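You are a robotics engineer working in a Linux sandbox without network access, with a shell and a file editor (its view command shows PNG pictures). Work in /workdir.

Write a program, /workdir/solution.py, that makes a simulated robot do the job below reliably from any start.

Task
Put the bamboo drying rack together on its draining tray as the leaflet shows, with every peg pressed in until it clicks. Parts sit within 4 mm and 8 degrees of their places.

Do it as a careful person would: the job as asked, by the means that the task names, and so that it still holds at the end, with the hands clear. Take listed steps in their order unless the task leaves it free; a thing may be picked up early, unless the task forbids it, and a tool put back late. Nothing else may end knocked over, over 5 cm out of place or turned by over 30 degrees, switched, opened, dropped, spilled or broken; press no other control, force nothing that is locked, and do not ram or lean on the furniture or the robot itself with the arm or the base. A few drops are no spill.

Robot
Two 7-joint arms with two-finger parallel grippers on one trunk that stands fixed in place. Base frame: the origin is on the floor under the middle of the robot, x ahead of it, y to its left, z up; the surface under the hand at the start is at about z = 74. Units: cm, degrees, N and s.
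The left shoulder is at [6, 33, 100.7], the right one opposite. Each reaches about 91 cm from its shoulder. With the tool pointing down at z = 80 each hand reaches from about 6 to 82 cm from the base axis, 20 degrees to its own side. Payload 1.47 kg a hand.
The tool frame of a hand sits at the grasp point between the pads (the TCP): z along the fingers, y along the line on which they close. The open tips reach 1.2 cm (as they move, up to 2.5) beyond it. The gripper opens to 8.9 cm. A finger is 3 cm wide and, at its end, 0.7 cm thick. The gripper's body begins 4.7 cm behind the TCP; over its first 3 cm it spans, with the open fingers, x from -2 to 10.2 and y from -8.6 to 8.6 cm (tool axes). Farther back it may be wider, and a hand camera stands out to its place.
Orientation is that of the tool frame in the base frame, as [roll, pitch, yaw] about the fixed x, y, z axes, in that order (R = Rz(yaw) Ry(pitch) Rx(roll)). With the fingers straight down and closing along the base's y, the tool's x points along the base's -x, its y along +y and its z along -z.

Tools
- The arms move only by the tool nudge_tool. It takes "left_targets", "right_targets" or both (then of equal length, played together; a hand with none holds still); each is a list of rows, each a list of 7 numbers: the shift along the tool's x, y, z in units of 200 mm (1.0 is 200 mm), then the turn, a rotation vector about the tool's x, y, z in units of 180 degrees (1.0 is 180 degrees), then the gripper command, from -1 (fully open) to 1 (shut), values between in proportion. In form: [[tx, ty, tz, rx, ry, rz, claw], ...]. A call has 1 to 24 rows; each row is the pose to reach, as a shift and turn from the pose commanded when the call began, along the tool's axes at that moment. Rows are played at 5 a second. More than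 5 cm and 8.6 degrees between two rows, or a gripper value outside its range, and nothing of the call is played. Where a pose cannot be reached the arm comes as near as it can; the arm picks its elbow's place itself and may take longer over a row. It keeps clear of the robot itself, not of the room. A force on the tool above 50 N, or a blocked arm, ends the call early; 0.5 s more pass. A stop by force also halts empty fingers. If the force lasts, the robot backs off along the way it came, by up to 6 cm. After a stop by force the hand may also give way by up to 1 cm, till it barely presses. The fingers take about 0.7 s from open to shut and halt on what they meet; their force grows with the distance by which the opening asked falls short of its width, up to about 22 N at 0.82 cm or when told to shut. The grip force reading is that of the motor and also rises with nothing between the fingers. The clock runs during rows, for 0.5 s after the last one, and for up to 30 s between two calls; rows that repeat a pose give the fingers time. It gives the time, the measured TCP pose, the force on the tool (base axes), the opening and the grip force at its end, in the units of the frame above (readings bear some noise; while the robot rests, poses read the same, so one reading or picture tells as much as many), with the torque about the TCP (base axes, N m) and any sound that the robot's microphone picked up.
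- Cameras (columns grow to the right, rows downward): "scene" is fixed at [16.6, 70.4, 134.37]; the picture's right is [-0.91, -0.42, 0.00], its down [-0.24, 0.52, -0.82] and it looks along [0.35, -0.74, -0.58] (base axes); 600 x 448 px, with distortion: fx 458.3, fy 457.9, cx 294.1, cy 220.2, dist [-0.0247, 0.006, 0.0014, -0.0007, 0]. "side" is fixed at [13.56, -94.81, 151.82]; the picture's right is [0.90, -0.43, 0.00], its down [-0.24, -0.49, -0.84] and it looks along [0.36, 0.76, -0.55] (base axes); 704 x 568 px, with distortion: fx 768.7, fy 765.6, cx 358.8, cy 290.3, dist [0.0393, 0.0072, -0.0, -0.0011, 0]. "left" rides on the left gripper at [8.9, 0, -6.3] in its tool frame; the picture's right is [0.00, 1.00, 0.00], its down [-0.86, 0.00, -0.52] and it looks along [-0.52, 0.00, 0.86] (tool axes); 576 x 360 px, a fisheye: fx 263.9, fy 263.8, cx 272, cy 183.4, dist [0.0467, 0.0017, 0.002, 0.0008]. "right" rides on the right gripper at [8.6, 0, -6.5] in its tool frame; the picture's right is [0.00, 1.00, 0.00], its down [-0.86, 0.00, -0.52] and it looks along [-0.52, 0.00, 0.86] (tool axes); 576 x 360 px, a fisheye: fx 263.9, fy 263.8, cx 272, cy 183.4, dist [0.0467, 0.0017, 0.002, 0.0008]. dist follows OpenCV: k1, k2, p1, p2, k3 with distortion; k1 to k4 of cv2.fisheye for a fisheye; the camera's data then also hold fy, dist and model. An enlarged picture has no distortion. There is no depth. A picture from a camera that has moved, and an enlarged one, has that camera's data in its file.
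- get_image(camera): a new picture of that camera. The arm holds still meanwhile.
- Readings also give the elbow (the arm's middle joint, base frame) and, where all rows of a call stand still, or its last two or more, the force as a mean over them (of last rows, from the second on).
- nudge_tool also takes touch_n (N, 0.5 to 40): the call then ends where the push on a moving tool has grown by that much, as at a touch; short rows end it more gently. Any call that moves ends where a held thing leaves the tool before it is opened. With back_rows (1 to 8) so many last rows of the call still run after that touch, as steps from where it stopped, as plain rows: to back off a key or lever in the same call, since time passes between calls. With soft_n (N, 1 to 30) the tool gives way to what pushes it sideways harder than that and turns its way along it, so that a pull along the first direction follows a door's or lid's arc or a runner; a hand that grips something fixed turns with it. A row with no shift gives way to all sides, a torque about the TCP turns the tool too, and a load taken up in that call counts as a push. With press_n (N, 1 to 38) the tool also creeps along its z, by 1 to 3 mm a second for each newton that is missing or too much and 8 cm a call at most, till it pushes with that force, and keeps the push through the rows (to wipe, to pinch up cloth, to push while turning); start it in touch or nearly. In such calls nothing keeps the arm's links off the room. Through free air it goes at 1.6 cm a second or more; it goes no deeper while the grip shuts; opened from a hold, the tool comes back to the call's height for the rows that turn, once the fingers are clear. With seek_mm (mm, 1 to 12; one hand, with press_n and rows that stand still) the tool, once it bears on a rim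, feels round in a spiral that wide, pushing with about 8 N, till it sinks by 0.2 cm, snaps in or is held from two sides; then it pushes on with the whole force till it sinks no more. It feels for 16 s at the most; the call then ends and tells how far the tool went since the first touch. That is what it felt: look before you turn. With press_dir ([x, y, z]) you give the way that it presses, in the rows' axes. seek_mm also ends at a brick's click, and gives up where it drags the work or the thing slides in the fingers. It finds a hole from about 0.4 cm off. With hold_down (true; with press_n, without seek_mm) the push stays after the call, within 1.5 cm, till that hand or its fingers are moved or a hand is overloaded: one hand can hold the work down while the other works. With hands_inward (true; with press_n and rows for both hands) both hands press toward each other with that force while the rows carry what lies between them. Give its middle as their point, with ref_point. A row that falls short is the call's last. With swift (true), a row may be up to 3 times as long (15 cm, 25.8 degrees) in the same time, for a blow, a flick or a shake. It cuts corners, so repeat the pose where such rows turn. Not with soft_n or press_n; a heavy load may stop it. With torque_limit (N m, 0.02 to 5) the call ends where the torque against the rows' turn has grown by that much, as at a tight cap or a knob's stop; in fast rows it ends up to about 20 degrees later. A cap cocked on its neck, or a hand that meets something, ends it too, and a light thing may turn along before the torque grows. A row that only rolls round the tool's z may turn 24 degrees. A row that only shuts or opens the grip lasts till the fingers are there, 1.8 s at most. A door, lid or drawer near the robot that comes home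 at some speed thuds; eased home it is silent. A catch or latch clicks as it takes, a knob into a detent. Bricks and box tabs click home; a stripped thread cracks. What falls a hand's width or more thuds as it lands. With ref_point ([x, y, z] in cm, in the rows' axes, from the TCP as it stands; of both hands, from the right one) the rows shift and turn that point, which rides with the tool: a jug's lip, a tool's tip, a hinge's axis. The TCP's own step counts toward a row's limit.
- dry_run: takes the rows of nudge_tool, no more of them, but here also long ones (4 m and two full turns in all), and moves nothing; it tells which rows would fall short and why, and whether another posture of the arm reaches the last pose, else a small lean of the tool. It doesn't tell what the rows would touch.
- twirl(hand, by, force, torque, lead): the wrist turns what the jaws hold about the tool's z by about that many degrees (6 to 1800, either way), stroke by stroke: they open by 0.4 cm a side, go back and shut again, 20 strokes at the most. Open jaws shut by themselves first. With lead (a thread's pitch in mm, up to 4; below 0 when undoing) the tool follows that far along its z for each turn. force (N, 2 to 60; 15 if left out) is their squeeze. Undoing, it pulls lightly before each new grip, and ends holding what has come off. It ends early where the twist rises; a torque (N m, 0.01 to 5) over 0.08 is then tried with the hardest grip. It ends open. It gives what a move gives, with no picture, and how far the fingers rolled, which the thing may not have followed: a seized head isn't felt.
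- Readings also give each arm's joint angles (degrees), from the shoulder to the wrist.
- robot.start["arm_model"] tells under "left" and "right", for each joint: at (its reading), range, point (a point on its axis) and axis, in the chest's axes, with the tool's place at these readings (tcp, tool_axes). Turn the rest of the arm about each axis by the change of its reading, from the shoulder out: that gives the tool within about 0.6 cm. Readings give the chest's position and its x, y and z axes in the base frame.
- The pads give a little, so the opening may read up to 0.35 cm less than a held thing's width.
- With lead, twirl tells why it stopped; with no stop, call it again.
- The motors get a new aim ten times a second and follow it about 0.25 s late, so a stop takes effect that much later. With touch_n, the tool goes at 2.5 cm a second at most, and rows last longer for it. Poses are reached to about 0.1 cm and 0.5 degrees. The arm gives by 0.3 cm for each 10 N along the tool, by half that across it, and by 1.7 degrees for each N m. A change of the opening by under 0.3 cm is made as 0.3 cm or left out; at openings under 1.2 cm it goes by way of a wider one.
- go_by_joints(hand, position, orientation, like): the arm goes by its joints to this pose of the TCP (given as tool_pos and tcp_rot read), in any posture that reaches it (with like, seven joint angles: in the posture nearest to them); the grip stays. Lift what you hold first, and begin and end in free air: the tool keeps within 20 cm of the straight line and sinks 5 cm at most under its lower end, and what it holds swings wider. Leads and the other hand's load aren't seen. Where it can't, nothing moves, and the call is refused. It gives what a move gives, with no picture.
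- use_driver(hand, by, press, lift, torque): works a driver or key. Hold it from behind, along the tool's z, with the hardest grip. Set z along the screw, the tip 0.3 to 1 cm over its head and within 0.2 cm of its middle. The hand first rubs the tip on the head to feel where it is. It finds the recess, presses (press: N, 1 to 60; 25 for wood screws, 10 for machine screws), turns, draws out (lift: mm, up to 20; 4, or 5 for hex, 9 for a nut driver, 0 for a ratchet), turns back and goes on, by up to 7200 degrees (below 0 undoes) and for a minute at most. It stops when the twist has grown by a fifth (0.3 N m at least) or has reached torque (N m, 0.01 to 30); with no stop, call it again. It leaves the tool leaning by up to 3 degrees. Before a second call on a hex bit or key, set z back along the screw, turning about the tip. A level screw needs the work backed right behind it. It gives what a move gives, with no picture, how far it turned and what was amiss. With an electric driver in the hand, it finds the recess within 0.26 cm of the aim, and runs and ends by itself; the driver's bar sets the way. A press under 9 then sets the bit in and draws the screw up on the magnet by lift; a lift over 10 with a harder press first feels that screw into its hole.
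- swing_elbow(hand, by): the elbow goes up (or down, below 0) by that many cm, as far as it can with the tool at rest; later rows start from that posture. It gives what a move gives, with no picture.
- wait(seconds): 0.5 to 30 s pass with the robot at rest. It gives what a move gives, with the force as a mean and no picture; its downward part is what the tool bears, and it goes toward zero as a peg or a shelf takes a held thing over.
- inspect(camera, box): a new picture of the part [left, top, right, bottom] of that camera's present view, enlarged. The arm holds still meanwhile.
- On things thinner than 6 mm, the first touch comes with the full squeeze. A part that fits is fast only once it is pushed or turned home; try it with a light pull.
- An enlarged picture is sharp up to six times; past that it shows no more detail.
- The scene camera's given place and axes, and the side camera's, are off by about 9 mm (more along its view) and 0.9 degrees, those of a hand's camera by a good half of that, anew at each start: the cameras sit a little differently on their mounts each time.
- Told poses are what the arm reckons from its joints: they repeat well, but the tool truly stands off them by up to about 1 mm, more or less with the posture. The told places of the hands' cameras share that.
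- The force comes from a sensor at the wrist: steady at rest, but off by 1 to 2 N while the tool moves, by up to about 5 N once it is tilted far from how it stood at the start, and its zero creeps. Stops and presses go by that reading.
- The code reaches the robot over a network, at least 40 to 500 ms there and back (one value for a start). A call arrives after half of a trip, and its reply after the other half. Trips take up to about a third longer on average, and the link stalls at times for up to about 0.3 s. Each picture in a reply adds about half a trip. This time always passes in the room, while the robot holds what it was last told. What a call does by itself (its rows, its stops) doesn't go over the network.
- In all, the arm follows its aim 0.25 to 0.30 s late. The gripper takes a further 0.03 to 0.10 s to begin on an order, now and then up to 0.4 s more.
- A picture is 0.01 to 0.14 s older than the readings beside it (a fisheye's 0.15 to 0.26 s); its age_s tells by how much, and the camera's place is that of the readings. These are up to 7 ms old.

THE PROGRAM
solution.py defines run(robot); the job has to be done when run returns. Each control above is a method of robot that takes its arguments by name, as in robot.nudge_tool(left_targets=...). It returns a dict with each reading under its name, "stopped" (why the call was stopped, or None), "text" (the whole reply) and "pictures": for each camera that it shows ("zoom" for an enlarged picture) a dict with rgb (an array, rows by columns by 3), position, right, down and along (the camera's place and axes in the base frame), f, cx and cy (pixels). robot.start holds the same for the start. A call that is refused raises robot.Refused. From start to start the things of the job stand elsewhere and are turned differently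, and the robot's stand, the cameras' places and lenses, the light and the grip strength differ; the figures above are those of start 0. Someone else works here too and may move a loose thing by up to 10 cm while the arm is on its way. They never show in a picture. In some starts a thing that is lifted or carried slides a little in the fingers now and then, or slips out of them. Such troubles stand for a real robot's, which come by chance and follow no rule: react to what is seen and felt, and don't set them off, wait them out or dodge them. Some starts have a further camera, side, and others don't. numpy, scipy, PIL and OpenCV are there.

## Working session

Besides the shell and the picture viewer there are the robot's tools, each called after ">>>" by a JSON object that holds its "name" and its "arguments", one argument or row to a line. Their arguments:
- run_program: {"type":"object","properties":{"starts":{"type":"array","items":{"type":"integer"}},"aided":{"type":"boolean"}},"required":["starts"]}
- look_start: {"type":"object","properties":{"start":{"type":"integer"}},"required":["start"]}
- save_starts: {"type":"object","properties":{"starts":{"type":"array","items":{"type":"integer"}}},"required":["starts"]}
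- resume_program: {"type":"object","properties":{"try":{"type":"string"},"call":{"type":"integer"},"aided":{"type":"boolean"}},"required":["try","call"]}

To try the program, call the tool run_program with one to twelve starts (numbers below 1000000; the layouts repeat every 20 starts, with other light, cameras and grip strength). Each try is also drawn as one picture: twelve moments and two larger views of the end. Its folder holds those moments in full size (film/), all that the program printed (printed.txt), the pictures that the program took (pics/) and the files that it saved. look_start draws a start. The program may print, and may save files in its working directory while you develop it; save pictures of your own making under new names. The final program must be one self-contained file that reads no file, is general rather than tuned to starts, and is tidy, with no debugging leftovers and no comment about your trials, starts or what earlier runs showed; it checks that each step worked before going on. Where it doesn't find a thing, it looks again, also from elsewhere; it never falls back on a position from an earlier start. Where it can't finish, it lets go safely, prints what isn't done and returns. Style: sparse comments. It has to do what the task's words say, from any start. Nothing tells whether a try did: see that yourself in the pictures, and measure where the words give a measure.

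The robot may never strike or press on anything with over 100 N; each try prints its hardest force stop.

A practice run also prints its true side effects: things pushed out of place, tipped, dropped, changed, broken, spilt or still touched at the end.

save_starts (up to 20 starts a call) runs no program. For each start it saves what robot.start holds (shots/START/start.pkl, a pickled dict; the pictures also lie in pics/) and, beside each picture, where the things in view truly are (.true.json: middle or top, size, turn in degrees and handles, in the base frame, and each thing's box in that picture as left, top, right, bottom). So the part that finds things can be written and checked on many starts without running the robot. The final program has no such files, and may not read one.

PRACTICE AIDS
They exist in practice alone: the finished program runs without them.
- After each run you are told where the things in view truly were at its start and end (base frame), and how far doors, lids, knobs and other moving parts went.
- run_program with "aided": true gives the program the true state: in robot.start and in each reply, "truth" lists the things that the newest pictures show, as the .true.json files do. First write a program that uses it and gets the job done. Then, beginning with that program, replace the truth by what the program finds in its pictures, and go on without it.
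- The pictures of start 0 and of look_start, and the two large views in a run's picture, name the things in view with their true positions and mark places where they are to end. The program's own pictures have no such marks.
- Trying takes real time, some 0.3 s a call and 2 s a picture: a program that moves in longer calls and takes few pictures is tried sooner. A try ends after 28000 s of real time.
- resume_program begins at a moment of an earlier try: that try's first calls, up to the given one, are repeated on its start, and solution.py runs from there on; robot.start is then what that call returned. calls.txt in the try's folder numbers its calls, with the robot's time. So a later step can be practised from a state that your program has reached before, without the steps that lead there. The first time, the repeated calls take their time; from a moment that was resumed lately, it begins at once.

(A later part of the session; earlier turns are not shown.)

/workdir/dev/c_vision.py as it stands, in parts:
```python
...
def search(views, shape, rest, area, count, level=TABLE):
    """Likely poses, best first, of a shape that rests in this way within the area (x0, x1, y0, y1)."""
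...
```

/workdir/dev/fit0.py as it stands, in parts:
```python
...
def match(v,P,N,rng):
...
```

```bash
cd /workdir; cut -c1-230 runs/010_start100/log.txt | sed -n '/^SURVEY/,$p' | grep -v "observe \(peg\|slat\|shelf\|cup\)" | head -90
```

```text
SURVEY tray [60.13, 1.19] -90; leaflet [83.33, 3.54] -91; peg block [57.0, -26.83] 10; peg [50.14, -25.75] -0; peg [63.11, -23.49] 0; peg [54.49, -25.02] -1; peg [59.63, -28.67] 0; peg [50.79, -30.18] 0; peg [58.85, -24.21] 9; peg
== far rail
 plan left rail [45.4, 3.4, 75.6] c0.2 x-1.5 (24.3 -44 ln0)(5.1 -63 ln0) o2.9/2.9
  #21 t78 l 13r  p[48.39, 11.28, 99.18] F[-0.3, -0.3, 0.0] w8.88 g0 J[42.0, -2.0, -13.0, 116.0, -3.0, 63.0, 10.0] 
  #22 t81 l 13r  p[45.05, 4.88, 85.14] F[-0.5, 0.1, -0.1] w8.88 g0 J[47.0, 11.0, -12.0, 124.0, 3.0, 46.0, -47.0] 
  #23 look 8
   observe rail at [45.38, 3.4, 75.61] d[0.03, 0.01, -0.0, -0.0, -0.0, -0.04] s0.88/118
   observe rail at [38.57, -1.76, 75.62] d[-0.01, 0.03, -0.0, -0.0, 0.0, -0.1] s0.89/104
  #24 t84 l 5r  p[45.12, 4.83, 80.69] F[0.0, -0.1, 0.1] w2.83 g0 J[46.0, 17.0, -11.0, 125.0, 5.0, 39.0, -48.0] 
  #25 t86 l 9r {'touch_n': 6} p[45.16, 4.87, 77.18] F[-0.4, 0.0, 0.2] w2.83 g0 J[45.0, 21.0, -9.0, 126.0, 6.0, 34.0, -49.0] 
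  #26 t88 l 2r  p[45.15, 4.87, 77.19] F[-0.4, 0.0, 0.1] w1.4 g28 J[45.0, 21.0, -9.0, 126.0, 6.0, 34.0, -49.0] 
  #27 t90 l 10r  p[66.08, 2.69, 85.78] F[-0.6, 0.0, -0.7] w1.4 g28 J[32.0, 48.0, -9.0, 66.0, 8.0, 67.0, -67.0] 
  #28 look 9
   observe tray at [60.11, 1.19, 74.11] d[-0.02, 0.0, 0.11, -0.0, 0.0, -0.02] s1.00/115
   observe rail at [38.44, -1.88, 75.62] d[-0.13, -0.12, 0.0, -0.0, 0.0, 0.02] s0.88/68
   held rail at [66.1, 1.17, 84.2] d[0.02, -0.02, 0.01, 0.03, 0.35, -0.03] s0.79/57
   held rail at [66.1, 1.18, 84.18] d[0.02, -0.02, 0.03, 0.02, 0.36, -0.03] s0.77/57 loose
  #29 t94 l 5r  p[66.09, 2.75, 79.19] F[0.0, -0.5, -0.8] w1.4 g28 J[32.0, 52.0, -9.0, 69.0, 8.0, 60.0, -67.0] 
  #30 t98 l 13r {'touch_n': 6} p[66.14, 2.71, 77.61] F[-0.5, 1.4, 1.1] w1.4 g28 J[32.0, 54.0, -8.0, 69.0, 8.0, 58.0, -67.0] 
   short -0.1 [0.05, -0.0, -0.1]
  #31 t99 l 2r  p[66.13, 2.69, 77.55] F[-0.3, 0.2, -0.2] w2.92 g0 J[32.0, 54.0, -8.0, 69.0, 8.0, 58.0, -67.0] 
  #32 t100 l 2r  p[66.09, 2.71, 81.49] F[-0.5, -0.1, -0.5] w2.92 g0 J[32.0, 50.0, -8.0, 68.0, 7.0, 62.0, -66.0] 
  #33 t102 l 4r  p[66.05, 2.63, 85.49] F[-0.3, -0.1, -0.5] w8.88 g0 J[33.0, 48.0, -11.0, 66.0, 8.0, 67.0, -67.0] 
  #34 look 10
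   observe tray at [60.15, 1.16, 74.13] d[0.04, -0.03, 0.01, -0.0, 0.0, 0.1] s1.00/111
   observe rail at [66.15, 1.19, 76.13] d[0.01, -0.0, -0.0, -0.0, -0.0, 0.05] s0.87/118
   observe rail at [38.46, -1.84, 75.63] d[0.02, 0.04, 0.0, 0.0, 0.0, 0.12] s0.94/65
== near rail
 plan right rail [38.5, -1.8, 75.6] c0.0 x0.0 (27.5 51 ln0)(13.4 54 ln0) o2.9/2.9
  #35 t107 l 18r  p[37.95, 41.85, 106.14] F[-0.2, 0.3, -0.4] w8.88 g0 J[19.0, -33.0, -26.0, 128.0, -14.0, 82.0, -91.0] 
  #36 t112 r 18r  p[38.45, -1.82, 85.16] F[-0.1, -0.2, 0.0] w8.88 g0 J[46.0, 6.0, -2.0, 130.0, 0.0, 44.0, -51.0] 
  #37 look 11
   observe tray at [60.09, 1.45, 74.07] d[-0.06, 0.29, -0.05, 0.0, 0.0, 0.03] s0.72/50
   observe rail at [66.09, 1.48, 76.07] d[-0.0, 0.0, -0.0, 0.0, -0.0, -0.09] s0.94/70
   observe rail at [38.68, -1.63, 75.62] d[0.22, 0.21, -0.0, 0.01, 0.0, 0.04] s0.84/122
  #38 t114 r 5r  p[38.69, -1.68, 80.75] F[0.0, 0.1, 0.3] w2.88 g0 J[50.0, 12.0, -6.0, 132.0, 2.0, 36.0, -52.0] 
  #39 t117 r 9r {'touch_n': 6} p[38.67, -1.64, 77.15] F[0.0, 0.0, -0.4] w2.88 g0 J[49.0, 17.0, -5.0, 132.0, 3.0, 31.0, -53.0] 
  #40 t118 r 2r  p[38.66, -1.64, 77.18] F[-0.2, 0.1, 0.7] w1.4 g28 J[49.0, 17.0, -5.0, 132.0, 3.0, 31.0, -53.0] 
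  #41 t121 r 8r  p[54.19, 1.11, 85.8] F[0.2, -0.2, -0.7] w1.4 g28 J[43.0, 30.0, -9.0, 96.0, 5.0, 55.0, -58.0] 
  #42 look 12
   observe tray at [60.15, 1.35, 74.06] d[0.06, -0.1, -0.01, -0.0, -0.0, 0.02] s1.00/97
   observe rail at [66.15, 1.38, 76.06] d[-0.0, 0.0, 0.0, -0.0, -0.0, 0.06] s0.85/137
   held rail at [54.27, 1.17, 84.24] d[0.05, 0.09, 0.0, -0.01, 0.02, -0.18] s0.62/65
   held rail at [54.27, 1.17, 84.19] d[0.05, 0.08, 0.05, -0.01, 0.38, -0.14] s0.65/67 loose
  #43 t124 r 5r  p[54.08, 0.94, 79.05] F[-0.1, -0.1, -0.8] w1.4 g28 J[42.0, 35.0, -8.0, 99.0, 6.0, 47.0, -59.0] 
  #44 t127 r 13r {'touch_n': 6} p[54.12, 1.09, 78.08] F[0.1, 2.5, 0.7] w1.4 g28 J[42.0, 36.0, -8.0, 98.0, 6.0, 46.0, -58.0] stopped in row 11 (right hand): the force on the tool changed by as much as was asked; the commanded pose 
   short 0.41 [-0.0, 0.12, 0.41]
  #45 t128 r 2r  p[54.12, 0.8, 80.62] F[-0.3, -0.3, -0.7] w1.4 g28 J[41.0, 34.0, -7.0, 98.0, 6.0, 48.0, -59.0] 
  #46 look 13
   observe tray at [60.18, 1.43, 74.07] d[0.04, 0.08, 0.01, 0.0, -0.0, -0.0] s0.68/70
   observe rail at [66.18, 1.48, 76.07] d[-0.01, 0.02, -0.0, 0.0, -0.0, -0.05] s0.82/108
   held rail at [54.21, 0.93, 79.07] d[0.06, 0.01, -0.0, 0.01, -0.82, -0.07] s0.68/69
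   held rail at [54.21, 0.89, 79.21] d[0.02, 0.01, -0.15, 0.01, -2.43, -0.12] s0.69/65 loose
  #47 t131 r 2r  p[54.17, 0.97, 79.16] F[-0.1, -0.3, -0.6] w1.4 g28 J[41.0, 35.0, -7.0, 99.0, 6.0, 46.0, -59.0] 
  #48 t134 r 13r {'touch_n': 6} p[54.15, 1.16, 78.03] F[-0.1, 0.7, 0.4] w1.4 g27 J[41.0, 36.0, -6.0, 98.0, 6.0, 45.0, -59.0] stopped in row 12 (right hand): the force on the tool changed by as much as was asked; the commanded pose
   short 0.35 [-0.0, 0.18, 0.35]
  #49 t135 r 2r  p[54.14, 0.86, 80.61] F[0.4, 0.1, -0.9] w1.4 g28 J[40.0, 33.0, -6.0, 99.0, 6.0, 47.0, -59.0] 
  #50 look 14
   observe tray at [60.2, 1.41, 74.07] d[0.01, -0.03, -0.0, 0.0, -0.0, -0.0] s0.67/71
   observe rail at [66.19, 1.47, 76.07] d[-0.0, 0.01, -0.0, 0.0, -0.0, -0.01] s0.80/113
   held rail at [54.26, 1.0, 79.06] d[-0.01, 0.02, -0.01, 0.01, -0.65, 0.07] s0.66/64
   held rail at [54.26, 0.94, 79.21] d[-0.06, 0.03, -0.15, 0.0, -2.56, -0.0] s0.72/60 loose
  #51 t138 r 2r  p[54.19, 0.9, 79.11] F[0.1, 0.2, -0.8] w1.4 g28 J[40.0, 35.0, -6.0, 99.0, 6.0, 46.0, -59.0] 
  #52 t141 r 13r {'touch_n': 6} p[54.17, 1.07, 78.11] F[0.4, 2.2, 0.8] w1.4 g28 J[40.0, 36.0, -6.0, 99.0, 6.0, 45.0, -59.0] stopped in row 12 (right hand): the force on the tool changed by as much as was asked; the commanded pose 
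   short 0.44 [0.03, 0.13, 0.44]
  #53 t142 r 2r  p[54.14, 0.78, 80.56] F[0.1, 0.2, -1.0] w1.4 g28 J[39.0, 33.0, -5.0, 100.0, 6.0, 47.0, -60.0] 
  #54 look 15
   observe tray at [60.18, 1.3, 74.06] d[-0.02, -0.1, -0.01, 0.0, -0.0, 0.04] s0.69/72
   observe rail at [66.17, 1.35, 76.06] d[-0.01, -0.02, 0.0, 0.0, -0.0, -0.01] s0.83/113
   held rail at [54.24, 0.94, 79.02] d[0.0, -0.01, -0.0, 0.0, -0.56, -0.05] s0.64/67
   held rail at [54.24, 0.77, 79.45] d[-0.16, -0.02, -0.44, -0.0, -6.42, 0.04] s0.68/56 loose
  #55 t145 r 2r  p[54.18, 0.8, 79.11] F[0.0, -0.3, -0.9] w1.4 g28 J[39.0, 34.0, -5.0, 100.0, 6.0, 45.0, -60.0] 
  #56 t148 r 13r {'touch_n': 6} p[54.14, 0.84, 78.17] F[-0.3, 0.2, 1.1] w1.4 g28 J[39.0, 35.0, -5.0, 100.0, 6.0, 44.0, -59.0] stopped in row 10 (right hand): the force on the tool changed by as much as was asked; the commanded pos
   short 0.51 [-0.0, 0.03, 0.51]
  #57 t149 r 2r  p[54.14, 0.81, 80.64] F[0.3, -0.2, -0.5] w1.4 g28 J[38.0, 33.0, -4.0, 100.0, 7.0, 46.0, -60.0] 
  #58 t150 r 2r  p[54.17, 0.76, 80.59] F[0.4, -0.4, 0.0] w2.92 g0 J[38.0, 33.0, -4.0, 100.0, 7.0, 46.0, -60.0] 
  #59 t151 r 3r  p[54.13, 0.6, 84.56] F[0.1, -0.3, -0.5] w2.92 g0 J[38.0, 29.0, -5.0, 99.0, 6.0, 51.0, -60.0] 
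  #60 t153 r 4r  p[54.2, 0.4, 88.58] F[-0.2, 0.2, -0.7] w8.88 g0 J[38.0, 26.0, -4.0, 97.0, 5.0, 56.0, -59.0] 
  #61 look 16
   observe tray at [60.18, 1.34, 74.03] d[-0.0, 0.04, -0.03, -0.0, 0.0, 0.02] s0.99/119
   observe rail at [66.17, 1.39, 76.03] d[0.01, -0.0, 0.0, -0.0, -0.0, 0.1] s0.89/106
   observe rail at [54.2, 1.3, 76.03] d[0.02, 0.0, 0.0, 0.0, -0.0, -0.0] s0.61/127
== slat 1
 plan left slat [52.5, 25.5, 75.0] c0.0 x0.0 (25.4 -76 ln0)(14.3 21 ln0) o3.3/3.3
  #62 t159 r 16r  p[37.85, -41.96, 106.05] F[0.8, 0.1, -0.3] w8.88 g0 J[19.0, -33.0, -26.0, 128.0, -14.0, 82.0, -91.0] 
  #63 t162 l 13r  p[52.51, 25.41, 84.93] F[-0.4, 0.4, 0.1] w8.88 g0 J[25.0, 10.0, -16.0, 126.0, 4.0, 44.0, -79.0] 
  #64 look 17
  #65 t164 l 5r  p[52.64, 25.56, 80.44] F[-0.4, 0.1, -0.4] w3.29 g0 J[24.0, 16.0, -15.0, 128.0, 6.0, 38.0, -80.0] 
  #66 t167 l 9r {'touch_n': 6} p[52.6, 25.5, 77.0] F[0.0, 0.3, -0.3] w3.29 g0 J[25.0, 20.0, -16.0, 128.0, 10.0, 33.0, -83.0] 
  #67 t168 l 2r  p[52.59, 25.49, 77.01] F[-0.1, 0.2, -0.3] w1.79 g28 J[25.0, 20.0, -16.0, 128.0, 10.0, 33.0, -83.0] 
```

View /workdir/runs/010_start100/film.png

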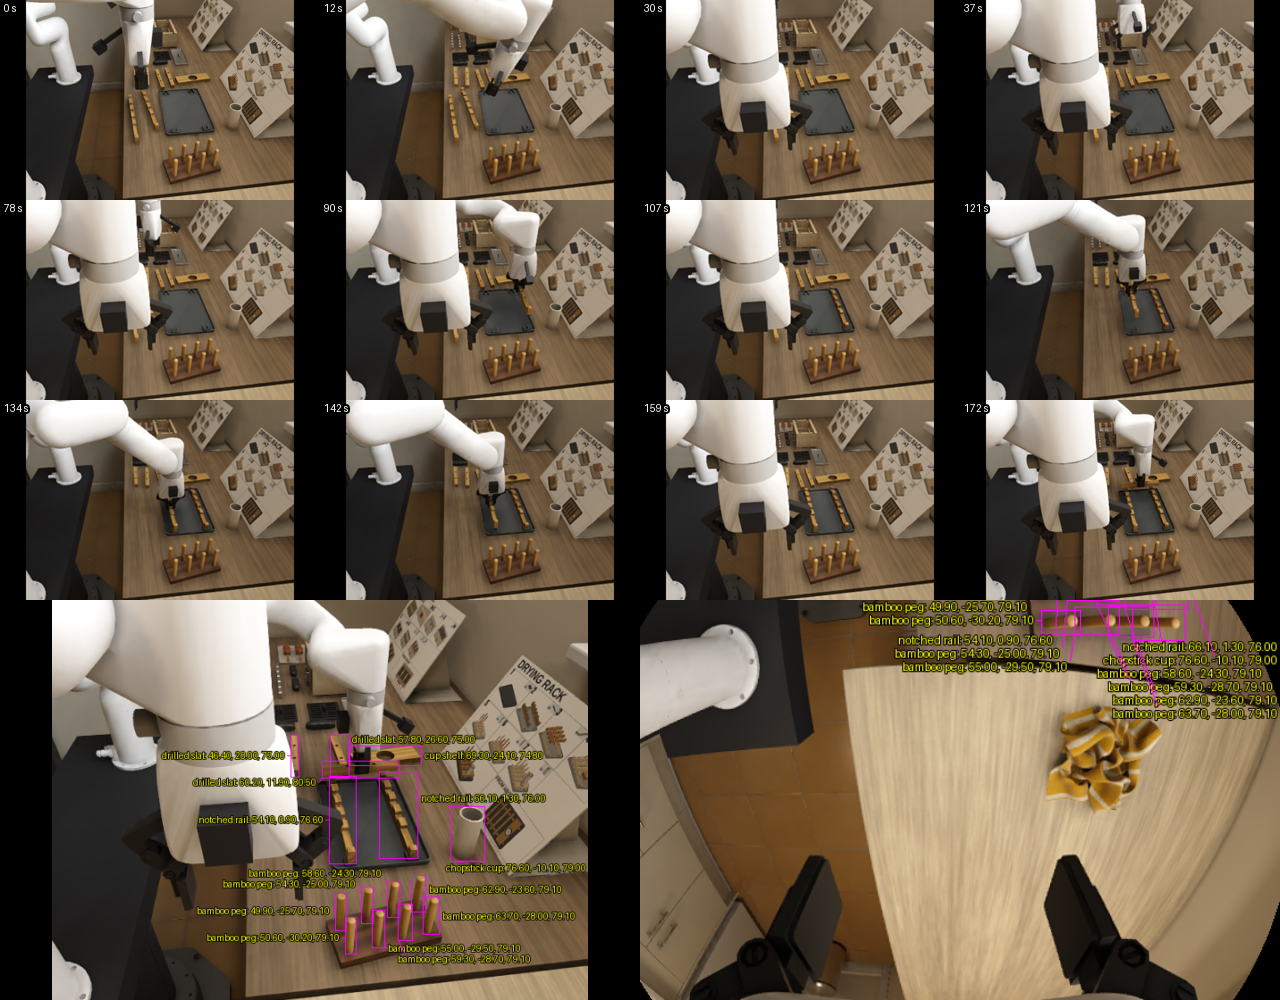

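```bash
cd /workdir; cat > tmp/show.sh <<'EOF'
#!/bin/bash
# show.sh run from to : log lines between call numbers, without joint angles
python3 - "$@" <<'PY'
import sys,re
run,a,b=sys.argv[1],int(sys.argv[2]),int(sys.argv[3]); skip=sys.argv[4] if len(sys.argv)>4 else None
n=0
for l in open(f'/workdir/runs/{run}/log.txt'):
    m=re.match(r'\s+#(\d+)',l)
    if m: n=int(m.group(1))
    if a<=n<=b:
        if skip and re.search(skip,l): continue
        l=re.sub(r' J\[[^\]]*\]','',l.rstrip()).replace("stopped in row","STOP row").replace(": the force on the tool changed by as much as was asked; the commanded pose is now the measured one","").replace(', ',' ').replace('observe','ob')
        print(l[:200])
PY
EOF
chmod +x tmp/show.sh; tmp/show.sh 010_start109 20 72 "observe (peg|cup|shelf|tray)"; echo; tmp/show.sh 010_start109 105 145 "observe (peg|cup|shelf|tray|rail)"
```

```text
  #20 t46 l 13r  p[58.61 16.99 99.12] F[0.0 0.0 0.2] w8.88 g0
  #21 look 7
   found peg [46.48 -22.99 79.15 -0.0 0.0 0.13] 0.97
   found peg [46.53 -27.54 79.17 -0.0 0.0 0.43] 0.95
   found peg [50.9 -23.02 79.14 -0.02 0.0 0.18] 0.95
   found peg [50.91 -27.54 79.13 -0.03 0.0 1.93] 0.94
   found peg [55.33 -27.5 79.16 -0.02 0.0 6.83] 0.93
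   found peg [59.71 -22.92 79.15 -0.0 -0.01 -0.99] 0.93
   found peg [59.7 -27.41 79.11 0.03 -0.01 0.72] 0.96
   found peg [55.3 -23.02 79.15 -0.05 -0.01 0.12] 0.9
   found cup [62.96 -34.96 79.01 0.0 0.0 0.0] 0.98
   found shelf [71.93 23.6 74.85 -0.0 -0.02 93.63] 1.0
   found rail [51.47 -3.37 75.54 -0.02 -0.02 -88.32] 0.92
   found rail [44.06 -6.2 75.58 -0.02 -0.02 -92.96] 0.84
   found slat [44.26 19.74 75.01 -0.0 0.0 102.13] 1.0
   found slat [51.2 24.95 75.05 0.0 -0.0 102.22] 0.99
   found slat [56.9 21.72 75.06 -0.0 0.0 88.95] 1.0
   found slat [63.35 22.25 75.08 0.02 -0.02 92.93] 0.98
SURVEY tray [65.11 -3.56] -90; leaflet [77.25 -3.83] -89; peg block [53.11 -25.24] 0; peg [46.48 -22.99] 0; peg [46.53 -27.54] 0; peg [50.9 -23.02] 0; peg [50.91 -27.54] 2; peg [55.33 -27.5] 7; peg [5
== far rail
 plan right rail [44.1 -6.2 75.6] c1.0 x1.5 (31.6 65 ln19)(4.8 74 ln20) o2.9/2.9
  #22 t79 l 24r  p[38.06 41.99 106.02] F[-0.3 0.2 0.2] w8.88 g0
  #23 t82 l 0r {'hand': 'left'} p[38.0 41.99 105.95] F[0.0 0.1 0.2] w8.88 g0
  #24 t85 r 15r  p[43.88 -11.2 85.05] F[-0.2 -0.1 0.1] w8.88 g0
  #25 look 8
   ob rail at [51.52 -3.49 75.54] d[0.05 -0.12 0.0 -0.0 -0.0 0.21] s0.96/91
   ob rail at [44.08 -6.23 75.57] d[0.03 -0.03 -0.0 0.0 -0.0 0.09] s0.96/124
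  #26 t88 r 5r  p[43.93 -9.85 80.84] F[0.0 -0.2 0.1] w2.88 g0
  #27 t90 r 9r {'touch_n': 6} p[44.03 -8.6 77.54] F[-0.2 -0.4 -0.1] w2.88 g0
  #28 t92 r 2r  p[44.02 -8.61 77.53] F[-0.3 -0.4 0.0] w1.4 g28
  #29 t94 r 11r  p[51.08 -7.91 86.15] F[-0.1 -0.6 -0.2] w0.0 g22 STOP row 5 (right hand): the held thing left the tool; the commanded pose is now the measured one
TROUBLE in travel: the part slipped out
  #30 t95 r 3r  p[51.05 -9.98 91.84] F[0.0 -0.3 -0.1] w0.0 g22
== far rail
  #31 t98 r 10r  p[50.05 -6.05 93.88] F[-0.2 -0.2 -0.3] w8.88 g0
  #32 look 9
   ob rail at [51.46 -3.4 75.53] d[-0.06 0.09 -0.0 0.0 -0.0 0.22] s0.97/148
  #33 t102 r 15r  p[52.05 -6.36 93.88] F[0.0 -0.3 -0.3] w8.88 g0
  #34 look 10
   ob rail at [51.46 -3.41 75.53] d[0.0 -0.01 -0.0 0.0 -0.0 -0.21] s0.98/148
   found rail [44.06 -8.33 75.57 0.01 0.01 -91.94] 0.97
 plan right rail [44.1 -8.3 75.6] c1.1 x1.5 (32.3 69 ln20)(4.7 75 ln20) o2.9/2.9
  #35 t109 r 11r  p[43.9 -13.41 84.97] F[-0.1 -0.2 -0.1] w8.88 g0
  #36 look 11
   ob rail at [51.5 -3.44 75.53] d[0.03 -0.03 0.0 -0.0 -0.0 0.05] s0.96/85
   ob rail at [44.04 -8.31 75.57] d[-0.01 0.02 -0.0 0.0 -0.0 0.03] s0.94/124
  #37 t111 r 5r  p[43.91 -11.82 80.8] F[-0.3 -0.4 0.1] w2.88 g0
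  #38 t113 r 8r {'touch_n': 6} p[43.95 -10.63 77.57] F[-0.1 -0.6 0.1] w2.88 g0
  #39 t115 r 2r  p[43.94 -10.64 77.57] F[-0.1 -0.4 0.3] w1.4 g28
  #40 t118 r 11r  p[71.1 -5.86 86.19] F[0.0 -0.3 -0.9] w1.4 g28
  #41 look 12
   ob rail at [51.36 -3.51 75.54] d[-0.13 -0.08 0.0 0.0 0.0 0.08] s0.99/148
   held rail at [71.05 -3.53 84.19] d[-0.01 -0.06 -0.0 0.02 0.14 -0.1] s0.70/69
   held rail at [71.05 -3.61 84.33] d[-0.04 -0.06 -0.16 -0.02 -3.91 0.02] s0.80/65 loose
  #42 t122 r 5r  p[71.09 -5.98 79.44] F[-0.1 -0.3 -0.7] w1.4 g28
  #43 t125 r 13r {'touch_n': 6} p[71.09 -6.01 77.94] F[0.6 -0.2 1.5] w1.4 g28
   short -0.07 [0.0 -0.04 -0.07]
  #44 t127 r 2r  p[71.11 -6.03 77.74] F[0.0 -0.4 -0.2] w2.91 g0
  #45 t128 r 3r  p[71.06 -7.38 81.58] F[0.0 -0.3 -0.3] w2.91 g0
  #46 t130 r 4r  p[71.11 -8.79 85.35] F[0.0 -0.3 -0.1] w8.88 g0
  #47 look 13
   ob rail at [51.39 -3.5 75.53] d[0.02 0.01 -0.0 -0.0 0.0 0.01] s0.99/146
   ob rail at [71.05 -3.68 76.05] d[0.01 -0.04 -0.0 0.0 -0.0 -0.0] s0.86/122
== near rail
 plan right rail [51.4 -3.5 75.5] c0.0 x0.0 (18.3 58 ln0)(11.9 61 ln0) o2.9/2.9
  #48 t133 r 9r  p[51.35 -3.62 84.97] F[0.2 -0.2 -0.2] w8.88 g0
  #49 look 14
   ob rail at [51.49 -3.36 75.54] d[0.11 0.14 0.0 -0.0 0.0 -0.07] s0.89/126
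   ob rail at [71.08 -3.57 76.12] d[0.0 0.01 -0.0 0.0 -0.0 0.03] s0.88/118
  #50 t136 r 5r  p[51.41 -3.4 80.5] F[-0.1 -0.3 -0.3] w2.88 g0
  #51 t138 r 8r {'touch_n': 6} p[51.44 -3.42 76.99] F[0.0 0.0 -0.2] w2.88 g0
  #52 t140 r 2r  p[51.46 -3.41 77.02] F[0.1 -0.2 -0.1] w1.4 g28
  #53 t142 r 6r  p[59.08 -3.82 85.55] F[-0.1 -0.1 -1.0] w1.4 g28
  #54 look 15
   ob rail at [71.04 -3.59 76.11] d[-0.0 -0.0 0.0 0.0 -0.0 -0.01] s0.85/139
   held rail at [59.0 -3.75 84.07] d[0.02 -0.08 -0.0 -0.01 0.18 -0.08] s0.66/73
   held rail at [59.0 -3.72 84.27] d[0.05 -0.07 -0.21 -0.02 -0.82 -0.15] s0.67/74 loose
  #55 t145 r 5r  p[59.03 -3.78 78.93] F[-0.2 -0.3 -0.9] w1.4 g28
  #56 t148 r 13r {'touch_n': 6} p[59.05 -3.73 77.43] F[0.8 2.1 2.8] w1.4 g28
   short -0.08 [-0.02 0.06 -0.08]
  #57 t150 r 2r  p[59.05 -3.73 77.43] F[-0.3 0.0 -0.1] w2.91 g0
  #58 t152 r 2r  p[59.1 -3.78 81.3] F[-0.3 -0.2 -0.2] w2.91 g0
  #59 t153 r 4r  p[59.05 -3.81 85.23] F[-0.2 -0.1 -0.2] w8.88 g0
  #60 look 16
   ob rail at [59.0 -3.63 76.08] d[-0.02 -0.03 -0.0 0.0 0.0 0.08] s0.83/122
   ob rail at [71.04 -3.59 76.09] d[0.0 -0.01 0.0 0.0 -0.0 -0.04] s0.83/108
== slat 1
 plan left slat [44.3 19.7 75.0] c0.0 x0.0 (32.0 -58 ln0)(7.9 23 ln0) o3.3/3.3
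  #61 t159 r 17r  p[38.12 -42.13 105.76] F[0.0 -0.1 -0.2] w8.88 g0
  #62 t162 l 13r  p[44.21 19.73 84.81] F[-0.2 0.2 0.2] w8.88 g0
  #63 look 17
   ob slat at [44.18 19.71 75.01] d[-0.08 -0.03 0.01 0.0 0.0 0.07] s0.96/108
   ob slat at [51.14 24.93 75.05] d[-0.06 -0.02 0.0 0.0 -0.0 0.0] s1.00/94
   ob slat at [56.85 21.71 75.06] d[-0.05 -0.01 0.01 0.0 -0.0 -0.05] s1.00/108
   ob slat at [63.27 22.25 75.08] d[-0.08 0.0 0.0 0.0 -0.0 -0.09] s1.00/106
  #64 t165 l 5r  p[44.21 19.81 80.31] F[-0.3 0.2 0.0] w3.28 g0
  #65 t167 l 8r {'touch_n': 6} p[44.34 19.75 78.43] F[-0.4 -0.3 1.5] w3.28 g0 STOP row 7 (left hand): the force on the tool changed by as much as was asked; the commanded pose now lies on the row's li
TROUBLE in pick: the fingers met something
  #66 t168 l 3r  p[44.26 19.73 84.42] F[-0.3 0.2 -0.1] w3.28 g0
== slat 1
 plan left slat [44.2 19.7 75.0] c0.0 x0.0 (32.0 -58 ln0)(7.9 23 ln0) o3.3/3.3
  #67 t171 l 6r  p[44.08 19.68 84.79] F[-0.2 0.1 0.2] w8.85 g0
  #68 look 18
   ob slat at [45.05 20.19 75.02] d[0.87 0.48 0.0 0.0 -0.0 1.6] s0.34/108
   ob slat at [51.2 24.89 75.05] d[0.06 -0.04 0.0 0.0 -0.0 0.04] s1.00/89
   ob slat at [56.9 21.67 75.07] d[0.05 -0.04 0.01 0.0 -0.0 0.03] s1.00/108
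   ob slat at [63.32 22.2 75.08] d[0.05 -0.04 0.0 -0.0 -0.0 0.04] s1.00/105
TROUBLE in pick: a part is not where it was
  #69 t173 l 3r  p[44.18 19.65 90.79] F[-0.3 0.4 0.0] w8.85 g0
== slat 1
  #70 t176 l 10r  p[43.05 20.21 93.87] F[-0.4 0.2 0.2] w8.85 g0
  #71 look 19
   ob slat at [51.14 24.86 75.06] d[-0.05 -0.03 0.0 0.0 -0.0 -0.1] s1.00/108
   ob slat at [56.82 21.63 75.07] d[-0.08 -0.04 0.0 0.0 -0.0 -0.12] s1.00/61
  #72 t180 l 15r  p[44.13 18.5 93.88] F[-0.4 0.2 0.0] w8.85 g0

  #105 look 28
   ob slat at [65.14 6.98 77.31] d[0.0 0.03 -0.0 0.0 -0.0 0.24] s1.00/108
   ob slat at [56.91 21.66 75.09] d[0.0 0.01 0.0 0.0 0.0 0.23] s1.00/92
   ob slat at [63.32 22.18 75.09] d[0.01 0.02 0.0 0.0 0.0 0.01] s1.00/108
   ob slat at [65.13 2.61 77.3] d[0.03 -0.01 -0.0 0.0 -0.0 -0.22] s1.00/108
== slat 3
 plan left slat [63.3 22.2 75.1] c0.2 x0.0 (15.1 -81 ln9)(7.8 34 ln9) o3.3/3.3
  #106 t254 l 15r  p[63.15 24.06 84.73] F[-0.4 0.4 0.4] w8.88 g0
  #107 look 29
   ob slat at [56.82 21.69 75.09] d[-0.08 0.03 0.01 0.0 0.0 -0.04] s1.00/108
   ob slat at [63.27 22.23 75.09] d[-0.04 0.05 -0.0 0.0 -0.0 0.04] s1.00/108
  #108 t256 l 5r  p[63.17 23.34 80.27] F[-0.4 0.5 0.6] w3.28 g0
  #109 t259 l 8r {'touch_n': 6} p[63.19 22.74 76.86] F[-0.3 0.4 0.6] w3.28 g0
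  #110 t260 l 2r  p[63.21 22.73 76.87] F[-0.4 0.3 0.3] w1.79 g28
  #111 t262 l 16r  p[63.66 16.77 83.57] F[-0.2 0.5 0.4] w0.0 g22 STOP row 6 (left hand): the held thing left the tool; the commanded pose is now the measured one
TROUBLE in travel: the part slipped out
  #112 t264 l 3r  p[63.33 17.51 89.5] F[-0.4 0.1 0.4] w0.0 g22
== slat 3
  #113 t266 l 10r  p[62.77 16.76 93.92] F[-0.4 0.1 0.3] w8.88 g0
  #114 look 30
   ob slat at [65.13 6.97 77.3] d[0.01 0.0 0.0 -0.0 0.0 0.06] s1.00/100
   ob slat at [56.89 21.66 75.1] d[0.06 -0.04 0.0 0.0 0.0 -0.15] s1.00/108
   ob slat at [65.1 2.6 77.29] d[-0.0 0.0 0.0 -0.0 0.0 0.01] s0.97/98
  #115 t271 l 16r  p[63.77 15.17 93.85] F[-0.5 0.0 0.2] w8.88 g0
  #116 look 31
   ob slat at [65.13 7.0 77.3] d[0.01 0.03 -0.0 -0.0 0.0 -0.04] s0.99/108
   ob slat at [56.88 21.71 75.1] d[-0.01 0.05 0.0 0.0 0.0 0.03] s1.00/93
   ob slat at [65.13 2.64 77.29] d[0.02 0.04 -0.0 -0.0 0.0 0.0] s0.98/108
   found slat [60.81 19.74 74.92 70.82 -66.82 -66.83] 1.0
 plan left slat [56.9 21.7 75.1] c2.4 x3.0 (19.7 104 ln0)(6.4 32 ln0) o2.6/3.3
  #117 t278 l 6r  p[56.83 18.71 84.87] F[-0.5 0.2 0.2] w8.88 g0
  #118 look 32
   ob slat at [65.11 6.92 77.3] d[-0.02 -0.08 0.0 0.0 -0.0 0.06] s1.00/66
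   ob slat at [56.88 21.63 75.1] d[-0.0 -0.08 0.0 0.0 0.0 0.07] s1.00/97
   ob slat at [65.09 2.59 77.29] d[-0.03 -0.05 0.0 0.0 0.0 0.03] s0.99/61
   ob slat at [60.85 19.71 74.93] d[0.04 -0.03 0.0 -0.0 -0.0 -0.0] s1.00/86
  #119 t280 l 5r  p[56.78 18.56 80.42] F[-0.3 0.2 0.1] w2.55 g0
  #120 t283 l 8r {'touch_n': 6} p[56.81 18.58 76.95] F[-0.4 -0.1 0.3] w2.55 g0
  #121 t284 l 2r  p[56.8 18.58 76.94] F[-0.4 0.0 0.4] w1.79 g28
  #122 t288 l 16r  p[62.06 -1.79 82.39] F[-0.6 0.0 -0.1] w1.79 g28
  #123 look 33
   ob slat at [65.13 6.96 77.3] d[0.01 0.01 0.0 0.0 -0.0 0.03] s0.99/98
   ob slat at [65.12 2.61 77.29] d[0.01 -0.01 0.0 0.0 -0.0 -0.08] s0.96/84
   ob slat at [60.81 19.78 74.93] d[-0.04 0.07 0.0 -0.0 0.0 0.11] s1.00/50
   held slat at [64.96 -1.68 80.57] d[-0.15 -0.08 -0.02 -0.01 0.21 0.1] s0.68/72
   held slat at [64.98 -1.67 80.62] d[-0.13 -0.08 -0.07 -0.01 0.45 0.1] s0.67/72 loose
  #124 t291 l 2r  p[62.19 -1.89 80.83] F[-0.6 0.0 -0.2] w1.79 g28
  #125 t295 l 15r {'touch_n': 6} p[62.22 -1.92 79.13] F[-2.4 -1.3 3.3] w1.79 g28
   short 0.0 [0.02 -0.06 0.0]
  #126 t296 l 2r  p[62.22 -1.84 78.85] F[-0.5 0.1 0.4] w3.33 g0
  #127 t297 l 2r  p[62.26 -1.85 82.89] F[-0.6 0.1 0.3] w3.33 g0
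  #128 t299 l 4r  p[62.22 -1.88 86.94] F[-0.3 0.0 0.5] w8.88 g0
  #129 look 34
   ob slat at [65.13 6.98 77.31] d[-0.02 0.01 0.0 0.0 -0.0 -0.03] s0.99/92
   ob slat at [65.15 -1.77 77.29] d[0.04 -0.05 -0.0 0.0 -0.0 -0.31] s1.00/97
   ob slat at [65.12 2.63 77.3] d[-0.01 0.01 0.0 0.0 -0.0 -0.01] s0.97/97
   ob slat at [60.82 19.8 74.93] d[0.01 0.02 0.0 -0.0 0.0 -0.09] s1.00/74
== slat 4
TROUBLE in choose: no part for it can be reached
  #130 t301 l 3r  p[62.22 -1.81 92.97] F[-0.7 0.3 0.3] w8.88 g0
== slat 4
TROUBLE in choose: no part for it can be reached
  #131 t303 l 3r  p[62.26 -1.87 98.87] F[-0.5 0.0 0.3] w8.88 g0
== slat 4
TROUBLE in choose: no part for it can be reached
  #132 t304 l 3r  p[62.21 -1.82 103.85] F[-0.9 -0.1 0.0] w8.88 g0 left hand out of reach approached as far as the arm can: row 2 (row 2: the arm is stretched; short by 1.0 cm and 0.0 degrees)
== cup shelf
 plan left shelf [71.8 23.5 74.9] c1.0 x-0.1 (7.2 -86 ln20)(4.8 44 ln19) o7.1/7.1
  #133 t309 l 18r  p[71.56 26.95 84.45] F[-0.3 0.4 0.8] w8.88 g0
  #134 look 35
   ob slat at [60.71 19.82 74.94] d[-0.1 0.02 0.01 -0.0 0.0 0.04] s1.00/86
  #135 t311 l 5r  p[71.6 25.59 80.32] F[-0.3 0.2 0.8] w7.08 g0
  #136 t314 l 8r {'touch_n': 6} p[71.72 24.4 77.09] F[-0.4 0.4 0.8] w7.08 g0
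  #137 t316 l 2r  p[71.8 24.42 77.1] F[0.1 -0.4 2.6] w5.6 g28
  #138 t318 l 15r  p[70.05 15.93 84.0] F[-0.5 0.4 0.7] w0.0 g21 STOP row 5 (left hand): the held thing left the tool; the commanded pose is now the measured one
TROUBLE in travel: the part slipped out
  #139 t319 l 3r  p[69.41 17.55 89.78] F[-0.5 0.4 0.8] w0.0 g22
== cup shelf
  #140 t322 l 10r  p[69.18 15.67 93.87] F[-0.4 0.0 0.4] w8.88 g0
  #141 look 36
   ob slat at [65.13 7.0 77.31] d[-0.0 0.02 0.0 -0.0 -0.0 -0.02] s0.96/101
   ob slat at [65.16 -1.76 77.29] d[0.01 0.0 0.0 -0.0 0.0 -0.04] s0.97/108
   ob slat at [65.1 2.64 77.3] d[-0.02 0.01 0.0 -0.0 0.0 -0.06] s0.98/108
   ob slat at [60.81 19.79 74.94] d[0.1 -0.03 0.0 0.0 0.0 -0.09] s1.00/86
  #142 t326 l 16r  p[70.27 14.09 93.87] F[-0.5 0.1 0.3] w8.88 g0
  #143 look 37
   ob slat at [65.12 7.02 77.31] d[-0.01 0.02 -0.0 -0.0 -0.0 -0.08] s0.99/108
   ob slat at [65.1 2.65 77.3] d[-0.01 0.01 0.0 -0.0 0.0 0.03] s0.99/89
   ob slat at [60.84 19.74 74.94] d[0.03 -0.05 0.0 -0.0 0.0 0.03] s1.00/73
   found shelf [70.92 23.09 74.85 0.0 -0.0 110.42] 1.0
 plan left shelf [70.9 23.1 74.9] c0.9 x0.1 (10.7 -69 ln19)(4.8 44 ln19) o7.1/7.1
  #144 t331 l 13r  p[69.92 21.72 93.89] F[-0.4 0.4 0.7] w8.88 g0
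  #145 t334 l 12r  p[69.66 26.33 84.45] F[-0.5 0.1 0.7] w8.88 g0
```

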